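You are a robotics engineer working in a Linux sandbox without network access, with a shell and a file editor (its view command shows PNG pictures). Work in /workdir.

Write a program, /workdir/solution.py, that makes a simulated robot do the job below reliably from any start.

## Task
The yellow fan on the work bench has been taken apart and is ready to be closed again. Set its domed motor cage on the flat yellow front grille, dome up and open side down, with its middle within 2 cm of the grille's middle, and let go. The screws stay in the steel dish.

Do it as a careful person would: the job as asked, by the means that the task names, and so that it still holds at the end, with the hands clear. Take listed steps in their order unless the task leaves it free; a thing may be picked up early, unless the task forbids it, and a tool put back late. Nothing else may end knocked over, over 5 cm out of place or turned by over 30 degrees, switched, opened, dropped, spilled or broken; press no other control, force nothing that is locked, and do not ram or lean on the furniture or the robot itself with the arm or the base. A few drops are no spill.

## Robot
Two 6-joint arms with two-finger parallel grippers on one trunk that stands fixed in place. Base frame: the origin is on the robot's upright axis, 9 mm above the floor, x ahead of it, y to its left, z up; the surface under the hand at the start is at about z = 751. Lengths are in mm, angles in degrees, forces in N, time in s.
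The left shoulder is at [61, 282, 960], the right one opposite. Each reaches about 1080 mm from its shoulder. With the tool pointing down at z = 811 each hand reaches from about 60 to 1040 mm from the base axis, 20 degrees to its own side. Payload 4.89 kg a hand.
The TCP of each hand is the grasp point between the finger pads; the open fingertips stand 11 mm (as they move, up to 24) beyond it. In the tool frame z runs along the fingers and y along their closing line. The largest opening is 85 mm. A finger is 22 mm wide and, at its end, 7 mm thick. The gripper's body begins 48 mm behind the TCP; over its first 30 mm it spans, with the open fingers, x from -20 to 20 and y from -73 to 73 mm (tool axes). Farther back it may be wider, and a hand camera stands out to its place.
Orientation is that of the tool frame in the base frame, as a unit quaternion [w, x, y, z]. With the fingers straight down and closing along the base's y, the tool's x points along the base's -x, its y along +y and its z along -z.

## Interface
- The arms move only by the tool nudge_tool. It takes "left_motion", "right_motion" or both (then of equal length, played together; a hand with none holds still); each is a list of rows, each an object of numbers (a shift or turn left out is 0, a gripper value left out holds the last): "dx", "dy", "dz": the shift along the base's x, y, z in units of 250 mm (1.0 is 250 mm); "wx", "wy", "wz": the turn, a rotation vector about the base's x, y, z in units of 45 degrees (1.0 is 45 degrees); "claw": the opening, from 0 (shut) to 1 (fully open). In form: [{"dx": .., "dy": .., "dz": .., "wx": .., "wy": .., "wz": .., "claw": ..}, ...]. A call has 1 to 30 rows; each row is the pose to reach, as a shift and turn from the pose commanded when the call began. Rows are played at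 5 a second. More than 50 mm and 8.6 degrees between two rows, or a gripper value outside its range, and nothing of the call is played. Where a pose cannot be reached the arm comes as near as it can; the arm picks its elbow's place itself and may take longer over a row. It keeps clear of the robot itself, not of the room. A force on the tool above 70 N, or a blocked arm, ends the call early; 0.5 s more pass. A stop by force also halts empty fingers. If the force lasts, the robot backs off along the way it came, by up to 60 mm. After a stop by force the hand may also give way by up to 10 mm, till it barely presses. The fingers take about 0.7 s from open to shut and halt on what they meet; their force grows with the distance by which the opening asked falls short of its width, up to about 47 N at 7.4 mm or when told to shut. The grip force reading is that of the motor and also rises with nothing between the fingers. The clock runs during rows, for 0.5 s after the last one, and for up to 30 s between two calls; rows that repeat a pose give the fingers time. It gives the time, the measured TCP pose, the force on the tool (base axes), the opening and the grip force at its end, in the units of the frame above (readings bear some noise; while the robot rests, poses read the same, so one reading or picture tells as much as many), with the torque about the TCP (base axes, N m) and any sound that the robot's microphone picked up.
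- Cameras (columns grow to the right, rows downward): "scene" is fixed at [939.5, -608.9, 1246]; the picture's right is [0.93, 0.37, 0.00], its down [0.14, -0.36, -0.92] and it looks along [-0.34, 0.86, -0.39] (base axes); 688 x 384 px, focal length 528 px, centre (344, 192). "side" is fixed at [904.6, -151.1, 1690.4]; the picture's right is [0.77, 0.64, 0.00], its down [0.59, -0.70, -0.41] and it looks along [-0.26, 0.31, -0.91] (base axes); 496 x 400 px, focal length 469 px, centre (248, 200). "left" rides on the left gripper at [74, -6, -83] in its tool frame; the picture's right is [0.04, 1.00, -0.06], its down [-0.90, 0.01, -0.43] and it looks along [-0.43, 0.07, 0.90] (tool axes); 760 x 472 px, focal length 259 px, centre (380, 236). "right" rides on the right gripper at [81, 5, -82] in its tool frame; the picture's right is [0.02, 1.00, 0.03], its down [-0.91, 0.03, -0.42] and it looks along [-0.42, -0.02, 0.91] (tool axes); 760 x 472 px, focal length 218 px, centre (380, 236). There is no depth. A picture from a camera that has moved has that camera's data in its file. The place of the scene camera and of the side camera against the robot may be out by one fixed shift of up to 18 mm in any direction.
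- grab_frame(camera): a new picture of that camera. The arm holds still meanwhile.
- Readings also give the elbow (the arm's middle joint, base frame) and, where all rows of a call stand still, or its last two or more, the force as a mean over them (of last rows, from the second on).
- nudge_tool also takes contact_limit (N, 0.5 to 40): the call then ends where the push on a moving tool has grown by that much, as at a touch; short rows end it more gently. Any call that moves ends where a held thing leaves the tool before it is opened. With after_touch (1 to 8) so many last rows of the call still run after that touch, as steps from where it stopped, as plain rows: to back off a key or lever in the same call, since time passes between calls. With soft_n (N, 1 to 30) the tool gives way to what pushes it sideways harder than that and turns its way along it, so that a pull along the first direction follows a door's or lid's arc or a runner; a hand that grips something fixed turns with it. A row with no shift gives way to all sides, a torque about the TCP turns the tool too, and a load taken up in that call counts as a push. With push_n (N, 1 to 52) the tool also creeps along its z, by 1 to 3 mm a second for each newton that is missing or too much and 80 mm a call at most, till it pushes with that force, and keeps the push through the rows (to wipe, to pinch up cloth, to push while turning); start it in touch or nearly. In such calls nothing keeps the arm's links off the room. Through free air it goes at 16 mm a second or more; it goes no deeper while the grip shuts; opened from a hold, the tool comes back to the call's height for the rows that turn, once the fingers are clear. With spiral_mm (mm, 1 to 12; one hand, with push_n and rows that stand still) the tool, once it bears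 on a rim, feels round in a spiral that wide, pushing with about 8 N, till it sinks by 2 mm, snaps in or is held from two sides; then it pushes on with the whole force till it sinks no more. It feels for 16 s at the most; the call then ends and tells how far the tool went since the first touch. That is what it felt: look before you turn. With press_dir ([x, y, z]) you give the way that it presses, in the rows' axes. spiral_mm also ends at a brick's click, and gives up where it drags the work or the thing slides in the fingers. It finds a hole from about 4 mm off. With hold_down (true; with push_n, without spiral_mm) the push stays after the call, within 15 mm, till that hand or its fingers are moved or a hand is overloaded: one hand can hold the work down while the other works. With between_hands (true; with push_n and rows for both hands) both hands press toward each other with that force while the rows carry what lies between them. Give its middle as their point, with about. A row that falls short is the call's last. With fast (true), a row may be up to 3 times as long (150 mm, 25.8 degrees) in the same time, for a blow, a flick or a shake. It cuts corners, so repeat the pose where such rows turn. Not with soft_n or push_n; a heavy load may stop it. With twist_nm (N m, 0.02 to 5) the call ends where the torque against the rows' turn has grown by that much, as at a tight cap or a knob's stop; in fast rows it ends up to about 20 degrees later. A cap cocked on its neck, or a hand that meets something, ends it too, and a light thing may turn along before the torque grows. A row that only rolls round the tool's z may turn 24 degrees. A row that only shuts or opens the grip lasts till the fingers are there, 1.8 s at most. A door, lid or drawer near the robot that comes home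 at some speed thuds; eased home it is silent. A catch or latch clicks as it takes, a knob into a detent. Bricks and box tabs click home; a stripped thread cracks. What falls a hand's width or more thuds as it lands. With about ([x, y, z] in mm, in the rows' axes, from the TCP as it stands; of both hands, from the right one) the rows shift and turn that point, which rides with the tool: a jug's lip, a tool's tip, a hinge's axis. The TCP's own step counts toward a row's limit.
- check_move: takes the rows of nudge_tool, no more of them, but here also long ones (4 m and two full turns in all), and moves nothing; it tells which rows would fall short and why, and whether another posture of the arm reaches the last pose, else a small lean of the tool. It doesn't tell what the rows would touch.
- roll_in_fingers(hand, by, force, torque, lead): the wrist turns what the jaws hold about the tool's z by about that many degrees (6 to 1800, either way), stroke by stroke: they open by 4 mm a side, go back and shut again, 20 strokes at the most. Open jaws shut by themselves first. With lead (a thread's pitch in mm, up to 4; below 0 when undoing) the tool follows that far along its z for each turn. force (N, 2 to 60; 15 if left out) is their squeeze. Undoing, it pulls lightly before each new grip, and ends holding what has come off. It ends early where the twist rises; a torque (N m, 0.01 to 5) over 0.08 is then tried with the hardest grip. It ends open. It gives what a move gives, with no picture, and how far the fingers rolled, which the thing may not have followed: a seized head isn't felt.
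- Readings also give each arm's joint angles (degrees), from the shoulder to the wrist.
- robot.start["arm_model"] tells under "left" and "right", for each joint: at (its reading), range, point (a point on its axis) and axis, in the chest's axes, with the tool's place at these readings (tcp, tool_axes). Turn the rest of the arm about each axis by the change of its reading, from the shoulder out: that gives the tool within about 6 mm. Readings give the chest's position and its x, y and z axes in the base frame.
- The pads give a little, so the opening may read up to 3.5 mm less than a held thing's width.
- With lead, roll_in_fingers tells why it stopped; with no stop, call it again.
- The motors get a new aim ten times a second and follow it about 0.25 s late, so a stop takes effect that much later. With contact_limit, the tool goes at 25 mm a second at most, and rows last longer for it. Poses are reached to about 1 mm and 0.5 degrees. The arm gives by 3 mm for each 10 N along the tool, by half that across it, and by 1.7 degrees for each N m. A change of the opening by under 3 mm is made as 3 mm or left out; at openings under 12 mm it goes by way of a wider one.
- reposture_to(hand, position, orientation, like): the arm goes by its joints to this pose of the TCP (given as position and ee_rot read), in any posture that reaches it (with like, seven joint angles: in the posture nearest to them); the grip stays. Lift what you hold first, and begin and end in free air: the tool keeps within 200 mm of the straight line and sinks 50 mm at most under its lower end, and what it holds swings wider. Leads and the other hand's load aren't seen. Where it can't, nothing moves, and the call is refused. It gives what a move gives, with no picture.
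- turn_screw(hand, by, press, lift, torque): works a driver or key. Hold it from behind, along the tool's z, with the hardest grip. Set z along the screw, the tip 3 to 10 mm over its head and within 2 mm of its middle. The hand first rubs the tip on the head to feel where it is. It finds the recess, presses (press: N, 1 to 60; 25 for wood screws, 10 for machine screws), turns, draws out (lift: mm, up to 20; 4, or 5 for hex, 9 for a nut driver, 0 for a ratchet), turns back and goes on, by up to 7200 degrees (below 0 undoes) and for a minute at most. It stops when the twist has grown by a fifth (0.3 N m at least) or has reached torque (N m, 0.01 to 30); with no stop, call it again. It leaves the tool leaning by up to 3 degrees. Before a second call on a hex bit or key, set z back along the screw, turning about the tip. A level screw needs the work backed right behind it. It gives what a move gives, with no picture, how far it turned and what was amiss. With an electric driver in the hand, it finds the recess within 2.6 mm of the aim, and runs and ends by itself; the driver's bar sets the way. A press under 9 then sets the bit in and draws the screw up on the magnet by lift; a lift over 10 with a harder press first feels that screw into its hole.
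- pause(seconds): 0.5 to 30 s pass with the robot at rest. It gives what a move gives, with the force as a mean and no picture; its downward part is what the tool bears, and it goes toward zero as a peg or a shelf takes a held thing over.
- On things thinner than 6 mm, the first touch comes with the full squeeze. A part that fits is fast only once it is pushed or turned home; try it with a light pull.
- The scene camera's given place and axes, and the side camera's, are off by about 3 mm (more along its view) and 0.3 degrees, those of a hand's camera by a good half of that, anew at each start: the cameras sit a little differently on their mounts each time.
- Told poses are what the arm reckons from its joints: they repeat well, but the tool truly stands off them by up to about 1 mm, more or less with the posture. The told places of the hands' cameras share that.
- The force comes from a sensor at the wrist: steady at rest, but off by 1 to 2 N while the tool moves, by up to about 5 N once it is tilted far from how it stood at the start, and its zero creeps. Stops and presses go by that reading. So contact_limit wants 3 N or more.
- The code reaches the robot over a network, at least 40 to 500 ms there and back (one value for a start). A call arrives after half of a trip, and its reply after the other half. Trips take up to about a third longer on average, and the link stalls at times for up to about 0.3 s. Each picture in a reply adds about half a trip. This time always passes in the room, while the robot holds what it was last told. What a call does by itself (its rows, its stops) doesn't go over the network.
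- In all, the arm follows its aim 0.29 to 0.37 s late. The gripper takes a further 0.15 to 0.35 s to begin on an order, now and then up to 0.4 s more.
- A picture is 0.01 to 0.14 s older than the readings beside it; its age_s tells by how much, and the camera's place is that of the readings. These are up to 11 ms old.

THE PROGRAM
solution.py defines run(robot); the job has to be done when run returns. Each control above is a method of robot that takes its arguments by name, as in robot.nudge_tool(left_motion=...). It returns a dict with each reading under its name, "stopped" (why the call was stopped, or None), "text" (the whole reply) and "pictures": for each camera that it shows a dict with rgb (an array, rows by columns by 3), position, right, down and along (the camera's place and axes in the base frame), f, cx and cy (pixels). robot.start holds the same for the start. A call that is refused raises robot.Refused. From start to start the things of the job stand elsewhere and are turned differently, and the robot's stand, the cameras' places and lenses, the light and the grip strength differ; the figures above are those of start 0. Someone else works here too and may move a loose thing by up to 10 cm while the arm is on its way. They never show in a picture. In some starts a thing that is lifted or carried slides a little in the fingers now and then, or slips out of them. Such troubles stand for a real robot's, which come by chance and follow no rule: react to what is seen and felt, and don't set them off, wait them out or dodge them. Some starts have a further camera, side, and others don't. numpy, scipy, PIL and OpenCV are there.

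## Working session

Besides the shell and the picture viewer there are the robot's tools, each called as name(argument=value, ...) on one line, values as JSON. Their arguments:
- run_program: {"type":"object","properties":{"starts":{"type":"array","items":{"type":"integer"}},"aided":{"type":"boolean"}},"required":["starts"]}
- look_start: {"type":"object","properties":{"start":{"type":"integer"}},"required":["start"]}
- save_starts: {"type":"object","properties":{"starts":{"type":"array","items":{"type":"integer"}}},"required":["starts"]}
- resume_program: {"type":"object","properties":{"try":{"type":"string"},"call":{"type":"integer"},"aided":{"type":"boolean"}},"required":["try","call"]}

Start 0 reads:
clock: 0.0
left_position: [548.1, 289.6, 1011.5]
left_ee_rot: [-0.001, 0.0, 1.0, -0.001]
left_wrist_force: [0.0, 0.0, 0.0]
left_torque: [0.0, 0.0, 0.0]
left_grip_width: 85.1
left_gripper_force: 0.1
left_joint angles: [-0.5, 2.4, 0.0, 107.0, 109.3, 89.9, -0.5]
left_elbow: [77.9, 413.1, 1384.9]
right_position: [527.4, -189.8, 1104.3]
right_ee_rot: [-0.001, -0.001, 1.0, -0.001]
right_wrist_force: [0.0, 0.0, 0.0]
right_torque: [0.0, 0.0, 0.0]
right_grip_width: 85.1
right_gripper_force: 0.0
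right_joint angles: [11.4, 1.9, 0.0, 93.8, 95.5, 90.0, 11.3]
right_elbow: [71.9, -409.9, 1385.0]
chest position: [0.1, -0.1, 959.9]
chest axes: [[1.0, 0.0, 0.0], [0.0, 1.0, 0.0], [0.0, 0.0, 1.0]]
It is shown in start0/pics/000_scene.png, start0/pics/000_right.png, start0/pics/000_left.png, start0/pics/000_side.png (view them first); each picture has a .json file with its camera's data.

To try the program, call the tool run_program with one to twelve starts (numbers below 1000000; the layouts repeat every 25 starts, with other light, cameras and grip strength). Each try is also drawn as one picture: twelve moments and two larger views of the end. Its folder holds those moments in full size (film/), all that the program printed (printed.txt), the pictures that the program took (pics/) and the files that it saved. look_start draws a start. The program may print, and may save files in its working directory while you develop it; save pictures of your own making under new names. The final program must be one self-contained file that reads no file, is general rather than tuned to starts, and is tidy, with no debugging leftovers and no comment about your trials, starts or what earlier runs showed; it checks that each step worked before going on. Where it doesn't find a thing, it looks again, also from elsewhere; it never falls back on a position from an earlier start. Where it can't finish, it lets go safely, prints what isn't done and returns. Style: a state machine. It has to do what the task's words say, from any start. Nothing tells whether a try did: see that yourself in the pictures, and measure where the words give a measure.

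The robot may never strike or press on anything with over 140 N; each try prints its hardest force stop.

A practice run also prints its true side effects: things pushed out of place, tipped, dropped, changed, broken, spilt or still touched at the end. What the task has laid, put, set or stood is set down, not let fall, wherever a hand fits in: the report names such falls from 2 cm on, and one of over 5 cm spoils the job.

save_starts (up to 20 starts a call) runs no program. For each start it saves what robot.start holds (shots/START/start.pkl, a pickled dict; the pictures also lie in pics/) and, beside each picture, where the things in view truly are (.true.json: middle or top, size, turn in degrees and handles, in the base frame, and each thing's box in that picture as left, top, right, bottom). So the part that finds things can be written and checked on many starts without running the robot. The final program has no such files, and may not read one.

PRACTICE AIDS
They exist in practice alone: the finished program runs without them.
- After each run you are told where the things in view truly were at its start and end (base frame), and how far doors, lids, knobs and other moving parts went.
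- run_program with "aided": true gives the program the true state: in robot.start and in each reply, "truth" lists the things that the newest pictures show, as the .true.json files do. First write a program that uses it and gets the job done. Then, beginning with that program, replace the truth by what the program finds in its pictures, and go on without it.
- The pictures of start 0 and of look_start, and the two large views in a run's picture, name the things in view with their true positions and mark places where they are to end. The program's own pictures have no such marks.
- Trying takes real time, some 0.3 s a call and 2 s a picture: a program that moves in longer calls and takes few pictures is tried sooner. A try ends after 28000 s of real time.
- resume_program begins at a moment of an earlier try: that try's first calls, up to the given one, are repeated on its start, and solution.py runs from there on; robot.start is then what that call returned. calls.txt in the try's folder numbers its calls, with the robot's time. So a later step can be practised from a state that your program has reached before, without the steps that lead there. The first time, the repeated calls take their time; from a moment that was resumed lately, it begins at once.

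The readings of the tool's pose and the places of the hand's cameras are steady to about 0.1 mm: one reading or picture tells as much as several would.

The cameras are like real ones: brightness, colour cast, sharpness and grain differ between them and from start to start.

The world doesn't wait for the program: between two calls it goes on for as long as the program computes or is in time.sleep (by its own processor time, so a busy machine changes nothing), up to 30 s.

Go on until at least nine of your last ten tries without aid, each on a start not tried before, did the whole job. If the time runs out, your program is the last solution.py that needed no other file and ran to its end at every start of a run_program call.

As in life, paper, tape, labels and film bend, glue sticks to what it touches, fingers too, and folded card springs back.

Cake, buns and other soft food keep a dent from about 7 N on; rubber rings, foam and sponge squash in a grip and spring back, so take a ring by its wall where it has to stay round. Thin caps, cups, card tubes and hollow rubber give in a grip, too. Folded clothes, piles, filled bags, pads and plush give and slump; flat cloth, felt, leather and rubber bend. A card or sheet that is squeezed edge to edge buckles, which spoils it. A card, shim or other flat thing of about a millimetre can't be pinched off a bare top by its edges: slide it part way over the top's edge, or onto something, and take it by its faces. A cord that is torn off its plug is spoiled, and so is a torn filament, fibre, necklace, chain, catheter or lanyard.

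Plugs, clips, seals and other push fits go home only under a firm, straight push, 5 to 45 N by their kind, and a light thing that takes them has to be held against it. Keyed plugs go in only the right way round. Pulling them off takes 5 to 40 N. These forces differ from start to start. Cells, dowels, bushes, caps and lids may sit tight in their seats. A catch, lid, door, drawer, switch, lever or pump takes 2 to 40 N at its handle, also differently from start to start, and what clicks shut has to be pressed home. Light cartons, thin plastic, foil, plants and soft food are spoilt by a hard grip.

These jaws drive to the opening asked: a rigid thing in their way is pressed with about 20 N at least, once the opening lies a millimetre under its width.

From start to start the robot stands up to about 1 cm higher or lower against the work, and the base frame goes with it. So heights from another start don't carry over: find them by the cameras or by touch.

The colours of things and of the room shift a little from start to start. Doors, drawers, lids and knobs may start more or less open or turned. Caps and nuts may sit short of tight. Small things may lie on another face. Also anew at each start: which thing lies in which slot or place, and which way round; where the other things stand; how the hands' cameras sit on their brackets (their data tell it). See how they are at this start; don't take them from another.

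```bash
cd /workdir; ls -la . start0 start0/pics; cat start0/pics/*.json; nproc; python3 -V; python3 -c "import cv2, numpy, scipy; print(cv2.__version__, numpy.__version__, scipy.__version__)"
```

```text
.:
total 16
drwxr-xr-x  4 agent agent 4096 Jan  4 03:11 .
drwxr-xr-x 22 root  root  4096 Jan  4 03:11 ..
drwxr-xr-x  2 agent agent 4096 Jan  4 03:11 pics
drwxr-xr-x  3 agent agent 4096 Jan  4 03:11 start0

start0:
total 12
drwxr-xr-x 3 agent agent 4096 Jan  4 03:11 .
drwxr-xr-x 4 agent agent 4096 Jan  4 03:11 ..
drwxr-xr-x 2 agent agent 4096 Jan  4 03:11 pics

start0/pics:
total 1712
drwxr-xr-x 2 agent agent   4096 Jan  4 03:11 .
drwxr-xr-x 3 agent agent   4096 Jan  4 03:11 ..
-rw-r--r-- 1 agent agent    196 Jan  1  1970 000_left.json
-rw-r--r-- 1 agent agent 628405 Jan  1  1970 000_left.png
-rw-r--r-- 1 agent agent    199 Jan  1  1970 000_right.json
-rw-r--r-- 1 agent agent 450898 Jan  1  1970 000_right.png
-rw-r--r-- 1 agent agent    195 Jan  1  1970 000_scene.json
-rw-r--r-- 1 agent agent 370411 Jan  1  1970 000_scene.png
-rw-r--r-- 1 agent agent    189 Jan  1  1970 000_side.json
-rw-r--r-- 1 agent agent 268372 Jan  1  1970 000_side.png
{"position": [474.4, 284.1, 1095.7], "right": [-0.0352, 0.9977, 0.0588], "down": [0.9046, 0.0068, 0.4263], "along": [0.4249, 0.0683, -0.9027], "f": 259.1, "cx": 380.0, "cy": 236.0, "age_s": 0.115}{"position": [446.7, -185.3, 1186.3], "right": [-0.0212, 0.9994, -0.0282], "down": [0.9088, 0.0311, 0.4162], "along": [0.4168, -0.0168, -0.9089], "f": 218.0, "cx": 380.0, "cy": 236.0, "age_s": 0.105}{"position": [939.5, -608.9, 1246.0], "right": [0.9301, 0.3672, 0.0], "down": [0.1433, -0.363, -0.9207], "along": [-0.3381, 0.8564, -0.3902], "f": 527.5, "cx": 344.0, "cy": 192.0, "age_s": 0.099}{"position": [904.6, -151.1, 1690.4], "right": [0.766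, 0.6428, 0.0], "down": [0.5874, -0.7, -0.406], "along": [-0.261, 0.311, -0.9139], "f": 469.4, "cx": 248.0, "cy": 200.0, "age_s": 0.109}2
Python 3.13.15
4.12.0 2.3.5 1.16.1
```

View /workdir/start0/pics/000_scene.png

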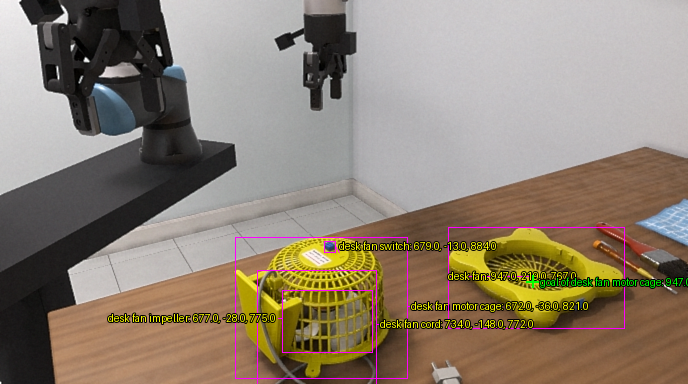

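View /workdir/start0/pics/000_right.png

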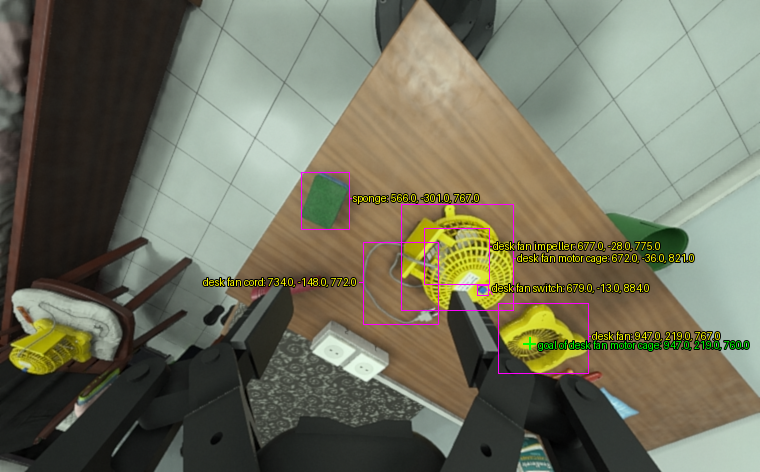

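View /workdir/start0/pics/000_left.png

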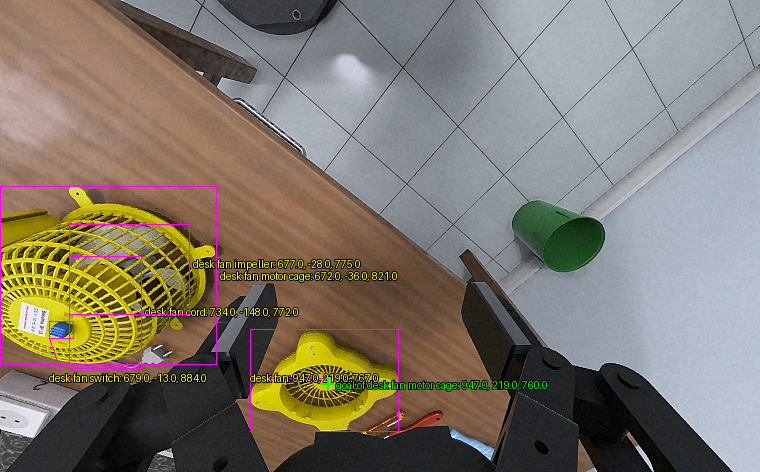

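View /workdir/start0/pics/000_side.png

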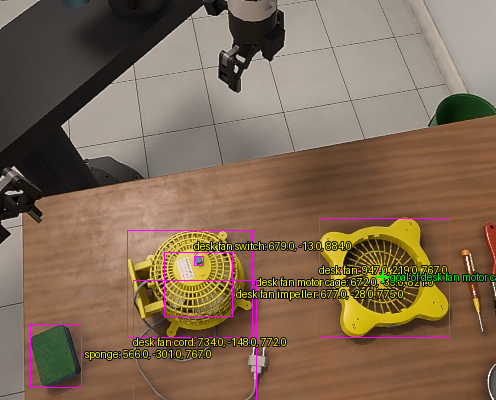

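save_starts(starts=[0,1,2,3,4,5,6,7,8,9,10,11,12,13,14,15,16,17,18,19])

```text
shots/0: start.pkl, pics/000_scene.true.json, pics/000_right.true.json, pics/000_left.true.json, pics/000_side.true.json
shots/1: start.pkl, pics/000_scene.true.json, pics/000_right.true.json, pics/000_left.true.json, pics/000_side.true.json
shots/2: start.pkl, pics/000_scene.true.json, pics/000_right.true.json, pics/000_left.true.json, pics/000_side.true.json
shots/3: start.pkl, pics/000_scene.true.json, pics/000_right.true.json, pics/000_left.true.json, pics/000_side.true.json
shots/4: start.pkl, pics/000_scene.true.json, pics/000_right.true.json, pics/000_left.true.json, pics/000_side.true.json
shots/5: start.pkl, pics/000_scene.true.json, pics/000_right.true.json, pics/000_left.true.json, pics/000_side.true.json
shots/6: start.pkl, pics/000_scene.true.json, pics/000_right.true.json, pics/000_left.true.json, pics/000_side.true.json
shots/7: start.pkl, pics/000_scene.true.json, pics/000_right.true.json, pics/000_left.true.json, pics/000_side.true.json
shots/8: start.pkl, pics/000_scene.true.json, pics/000_right.true.json, pics/000_left.true.json, pics/000_side.true.json
shots/9: start.pkl, pics/000_scene.true.json, pics/000_right.true.json, pics/000_left.true.json, pics/000_side.true.json
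shots/10: start.pkl, pics/000_scene.true.json, pics/000_right.true.json, pics/000_left.true.json, pics/000_side.true.json
shots/11: start.pkl, pics/000_scene.true.json, pics/000_right.true.json, pics/000_left.true.json, pics/000_side.true.json
shots/12: start.pkl, pics/000_scene.true.json, pics/000_right.true.json, pics/000_left.true.json, pics/000_side.true.json
shots/13: start.pkl, pics/000_scene.true.json, pics/000_right.true.json, pics/000_left.true.json, pics/000_side.true.json
shots/14: start.pkl, pics/000_scene.true.json, pics/000_right.true.json, pics/000_left.true.json, pics/000_side.true.json
shots/15: start.pkl, pics/000_scene.true.json, pics/000_right.true.json, pics/000_left.true.json, pics/000_side.true.json
shots/16: start.pkl, pics/000_scene.true.json, pics/000_right.true.json, pics/000_left.true.json, pics/000_side.true.json
shots/17: start.pkl, pics/000_scene.true.json, pics/000_right.true.json, pics/000_left.true.json, pics/000_side.true.json
shots/18: start.pkl, pics/000_scene.true.json, pics/000_right.true.json, pics/000_left.true.json, pics/000_side.true.json
shots/19: start.pkl, pics/000_scene.true.json, pics/000_right.true.json, pics/000_left.true.json, pics/000_side.true.json
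```

```bash
cd /workdir; ls shots/0 shots/0/pics; for c in scene right left side; do echo $c; cat shots/0/pics/000_$c.true.json; echo; done; python3 -c "
import pickle
s=pickle.load(open('shots/0/start.pkl','rb'))
for k,v in s.items():
    if k=='pictures':
        for c,p in v.items(): print(c,{a:(b.shape if hasattr(b,'shape') and a=='rgb' else b) for a,b in p.items()})
    else: print(k,repr(v))
"
```

```text
shots/0:
pics
start.pkl

shots/0/pics:
000_left.json
000_left.png
000_left.true.json
000_right.json
000_right.png
000_right.true.json
000_scene.json
000_scene.png
000_scene.true.json
000_side.json
000_side.png
000_side.true.json
scene
{"time_s": 0.0, "things": [{"name": "desk fan motor cage", "centre": [672.0, -36.0, 821.0], "size": [180.0, 198.0, 116.0], "yaw": -31.0, "tilt": 0, "foot_top_z": [763.0, 879.0], "box": [235, 237, 407, 378]}, {"name": "desk fan", "centre": [947.0, 219.0, 767.0], "size": [217.0, 217.0, 32.0], "yaw": -128.0, "tilt": 0, "foot_top_z": [751.0, 783.0], "box": [448, 227, 624, 328]}, {"name": "desk fan switch", "centre": [679.0, -13.0, 884.0], "moves": "slides", "axis": [0.86, -0.51, 0.0], "now": 0.0, "shut_open": [0.0, 12.0], "box": [324, 241, 335, 252]}, {"name": "sponge", "centre": [566.0, -301.0, 767.0], "corners": [[593.0, -347.0, 768.0], [619.0, -293.0, 754.0], [538.0, -254.0, 754.0], [512.0, -308.0, 754.0]], "top_z": 783.0}, {"name": "desk fan cord", "centre": [734.0, -148.0, 772.0], "corners": [[838.0, -194.0, 753.0], [885.0, -102.0, 758.0], [638.0, -94.0, 879.0], [664.0, -193.0, 754.0]], "top_z": 885.0, "box": [257, 270, 376, 384]}, {"name": "desk fan impeller", "centre": [677.0, -28.0, 775.0], "moves": "turns", "axis": [0.0, 0.0, 1.0], "pivot": [677.0, -28.0, 770.0], "now": -0.0, "shut_open": [0.0, 360.0], "box": [282, 290, 372, 352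]}]}
right
{"time_s": 0.0, "things": [{"name": "desk fan motor cage", "centre": [672.0, -36.0, 821.0], "size": [180.0, 198.0, 116.0], "yaw": -31.0, "tilt": 0, "foot_top_z": [763.0, 879.0], "box": [401, 204, 513, 310]}, {"name": "desk fan", "centre": [947.0, 219.0, 767.0], "size": [217.0, 217.0, 32.0], "yaw": -128.0, "tilt": 0, "foot_top_z": [751.0, 783.0], "box": [498, 303, 588, 373]}, {"name": "desk fan switch", "centre": [679.0, -13.0, 884.0], "moves": "slides", "axis": [0.86, -0.51, 0.0], "now": 0.0, "shut_open": [0.0, 12.0], "box": [477, 285, 488, 295]}, {"name": "sponge", "centre": [566.0, -301.0, 767.0], "corners": [[593.0, -347.0, 768.0], [619.0, -293.0, 754.0], [538.0, -254.0, 754.0], [512.0, -308.0, 754.0]], "top_z": 783.0, "box": [301, 172, 349, 229]}, {"name": "desk fan cord", "centre": [734.0, -148.0, 772.0], "corners": [[838.0, -194.0, 753.0], [885.0, -102.0, 758.0], [638.0, -94.0, 879.0], [664.0, -193.0, 754.0]], "top_z": 885.0, "box": [363, 242, 438, 324]}, {"name": "desk fan impeller", "centre": [677.0, -28.0, 775.0], "moves": "turns", "axis": [0.0, 0.0, 1.0], "pivot": [677.0, -28.0, 770.0], "now": -0.0, "shut_open": [0.0, 360.0], "box": [424, 228, 489, 284]}]}
left
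{"time_s": 0.0, "things": [{"name": "desk fan motor cage", "centre": [672.0, -36.0, 821.0], "size": [180.0, 198.0, 116.0], "yaw": -31.0, "tilt": 0, "foot_top_z": [763.0, 879.0], "box": [0, 186, 216, 364]}, {"name": "desk fan", "centre": [947.0, 219.0, 767.0], "size": [217.0, 217.0, 32.0], "yaw": -128.0, "tilt": 0, "foot_top_z": [751.0, 783.0], "box": [250, 329, 398, 431]}, {"name": "desk fan switch", "centre": [679.0, -13.0, 884.0], "moves": "slides", "axis": [0.86, -0.51, 0.0], "now": 0.0, "shut_open": [0.0, 12.0], "box": [49, 321, 73, 338]}, {"name": "sponge", "centre": [566.0, -301.0, 767.0], "corners": [[593.0, -347.0, 768.0], [619.0, -293.0, 754.0], [538.0, -254.0, 754.0], [512.0, -308.0, 754.0]], "top_z": 783.0}, {"name": "desk fan cord", "centre": [734.0, -148.0, 772.0], "corners": [[838.0, -194.0, 753.0], [885.0, -102.0, 758.0], [638.0, -94.0, 879.0], [664.0, -193.0, 754.0]], "top_z": 885.0, "box": [69, 256, 141, 368]}, {"name": "desk fan impeller", "centre": [677.0, -28.0, 775.0], "moves": "turns", "axis": [0.0, 0.0, 1.0], "pivot": [677.0, -28.0, 770.0], "now": -0.0, "shut_open": [0.0, 360.0], "box": [69, 224, 189, 314]}]}
side
{"time_s": 0.0, "things": [{"name": "desk fan motor cage", "centre": [672.0, -36.0, 821.0], "size": [180.0, 198.0, 116.0], "yaw": -31.0, "tilt": 0, "foot_top_z": [763.0, 879.0], "box": [127, 230, 252, 337]}, {"name": "desk fan", "centre": [947.0, 219.0, 767.0], "size": [217.0, 217.0, 32.0], "yaw": -128.0, "tilt": 0, "foot_top_z": [751.0, 783.0], "box": [319, 218, 449, 337]}, {"name": "desk fan switch", "centre": [679.0, -13.0, 884.0], "moves": "slides", "axis": [0.86, -0.51, 0.0], "now": 0.0, "shut_open": [0.0, 12.0], "box": [194, 256, 203, 265]}, {"name": "sponge", "centre": [566.0, -301.0, 767.0], "corners": [[593.0, -347.0, 768.0], [619.0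, -293.0, 754.0], [538.0, -254.0, 754.0], [512.0, -308.0, 754.0]], "top_z": 783.0, "box": [30, 324, 81, 387]}, {"name": "desk fan cord", "centre": [734.0, -148.0, 772.0], "corners": [[838.0, -194.0, 753.0], [885.0, -102.0, 758.0], [638.0, -94.0, 879.0], [664.0, -193.0, 754.0]], "top_z": 885.0, "box": [133, 280, 256, 400]}, {"name": "desk fan impeller", "centre": [677.0, -28.0, 775.0], "moves": "turns", "axis": [0.0, 0.0, 1.0], "pivot": [677.0, -28.0, 770.0], "now": -0.0, "shut_open": [0.0, 360.0], "box": [164, 252, 232, 316]}]}
stopped None
text 'clock: 0.0\nleft_position: [548.1, 289.6, 1011.5]\nleft_ee_rot: [-0.001, 0.0, 1.0, -0.001]\nleft_wrist_force: [0.0, 0.0, 0.0]\nleft_torque: [0.0, 0.0, 0.0]\nleft_grip_width: 85.1\nleft_gripper_force: 0.1\nleft_joint angles: [-0.5, 2.4, 0.0, 107.0, 109.3, 89.9, -0.5]\nleft_elbow: [77.9, 413.1, 1384.9]\nright_position: [527.4, -189.8, 1104.3]\nright_ee_rot: [-0.001, -0.001, 1.0, -0.001]\nright_wrist_force: [0.0, 0.0, 0.0]\nright_torque: [0.0, 0.0, 0.0]\nright_grip_width: 85.1\nright_gripper_force: 0.0\nright_joint angles: [11.4, 1.9, 0.0, 93.8, 95.5, 90.0, 11.3]\nright_elbow: [71.9, -409.9, 1385.0]\nchest position: [0.1, -0.1, 959.9]\nchest axes: [[1.0, 0.0, 0.0], [0.0, 1.0, 0.0], [0.0, 0.0, 1.0]]'
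clock 0.0
left_position [548.1, 289.6, 1011.5]
left_ee_rot [-0.001, 0.0, 1.0, -0.001]
left_wrist_force [0.0, 0.0, 0.0]
left_torque [0.0, 0.0, 0.0]
left_grip_width 85.1
left_gripper_force 0.1
left_joint angles [-0.5, 2.4, 0.0, 107.0, 109.3, 89.9, -0.5]
left_elbow [77.9, 413.1, 1384.9]
right_position [527.4, -189.8, 1104.3]
right_ee_rot [-0.001, -0.001, 1.0, -0.001]
right_wrist_force [0.0, 0.0, 0.0]
right_torque [0.0, 0.0, 0.0]
right_grip_width 85.1
right_gripper_force 0.0
right_joint angles [11.4, 1.9, 0.0, 93.8, 95.5, 90.0, 11.3]
right_elbow [71.9, -409.9, 1385.0]
chest position [0.1, -0.1, 959.9]
chest axes [[1.0, 0.0, 0.0], [0.0, 1.0, 0.0], [0.0, 0.0, 1.0]]
scene {'position': array([ 939.5, -608.9, 1246. ]), 'right': array([0.9301, 0.3672, 0.    ]), 'down': array([ 0.1433, -0.363 , -0.9207]), 'along': array([-0.3381,  0.8564, -0.3902]), 'f': 527.5, 'cx': 344.0, 'cy': 192.0, 'age_s': 0.099, 'rgb': (384, 688, 3)}
right {'position': array([ 446.7, -185.3, 1186.3]), 'right': array([-0.0212,  0.9994, -0.0282]), 'down': array([0.9088, 0.0311, 0.4162]), 'along': array([ 0.4168, -0.0168, -0.9089]), 'f': 218.0, 'cx': 380.0, 'cy': 236.0, 'age_s': 0.105, 'rgb': (472, 760, 3)}
left {'position': array([ 474.4,  284.1, 1095.7]), 'right': array([-0.0352,  0.9977,  0.0588]), 'down': array([0.9046, 0.0068, 0.4263]), 'along': array([ 0.4249,  0.0683, -0.9027]), 'f': 259.1, 'cx': 380.0, 'cy': 236.0, 'age_s': 0.115, 'rgb': (472, 760, 3)}
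side {'position': array([ 904.6, -151.1, 1690.4]), 'right': array([0.766 , 0.6428, 0.    ]), 'down': array([ 0.5874, -0.7   , -0.406 ]), 'along': array([-0.261 ,  0.311 , -0.9139]), 'f': 469.4, 'cx': 248.0, 'cy': 200.0, 'age_s': 0.109, 'rgb': (400, 496, 3)}
arm_model {'left': {'at': [-0.45, 2.43, 0.0, 107.05, 109.35, 89.92, -0.47], 'range': [[-170.0, 170.0], [-95.0, 112.0], [0.0, 0.0], [2.0, 164.0], [-66.0, 273.0], [-170.0, 170.0], [-175.0, 175.0]], 'point': [[60.0, 420.0, 0.0], [61.1, 282.0, 0.0], [61.1, 282.0, 0.0], [78.1, 413.1, 424.6], [447.7, 416.0, 293.9], [448.7, 289.1, 293.9], [548.4, 289.7, 193.7]], 'axis': [[0.0, 0.0, -1.0], [-0.0079, 1.0, 0.0], [0.0, 0.0, 0.0], [-0.0079, 1.0, 0.0], [0.0079, -1.0, 0.0], [1.0, 0.0079, -0.0023], [0.0023, 0.0014, 1.0]], 'slides': [False, False, False, False, False, False, False], 'tcp': [548.1, 289.5, 51.6], 'tool_axes': [[-1.0, 0.0003, 0.0023], [0.0003, 1.0, -0.0014], [-0.0023, -0.0014, -1.0]]}, 'right': {'at': [11.35, 1.86, 0.0, 93.76, 95.52, 90.03, 11.26], 'range': [[-170.0, 170.0], [-95.0, 112.0], [0.0, 0.0], [2.0, 164.0], [-66.0, 273.0], [-170.0, 170.0], [-175.0, 175.0]], 'point': [[60.0, -420.0, 0.0], [32.8, -284.7, 0.0], [32.8, -284.7, 0.0], [72.1, -410.4, 424.8], [454.6, -333.6, 386.4], [429.6, -209.1, 386.4], [527.5, -189.5, 286.3]], 'axis': [[0.0, 0.0, 1.0], [-0.1969, 0.9804, 0.0], [0.0, 0.0, 0.0], [-0.1969, 0.9804, 0.0], [0.1969, -0.9804, 0.0], [-0.9804, -0.1969, 0.0016], [-0.0015, -0.0009, -1.0]], 'slides': [False, False, False, False, False, False, False], 'tcp': [527.3, -189.6, 144.2], 'tool_axes': [[-1.0, -0.0016, 0.0015], [-0.0016, 1.0, -0.0009], [-0.0015, -0.0009, -1.0]]}}
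```

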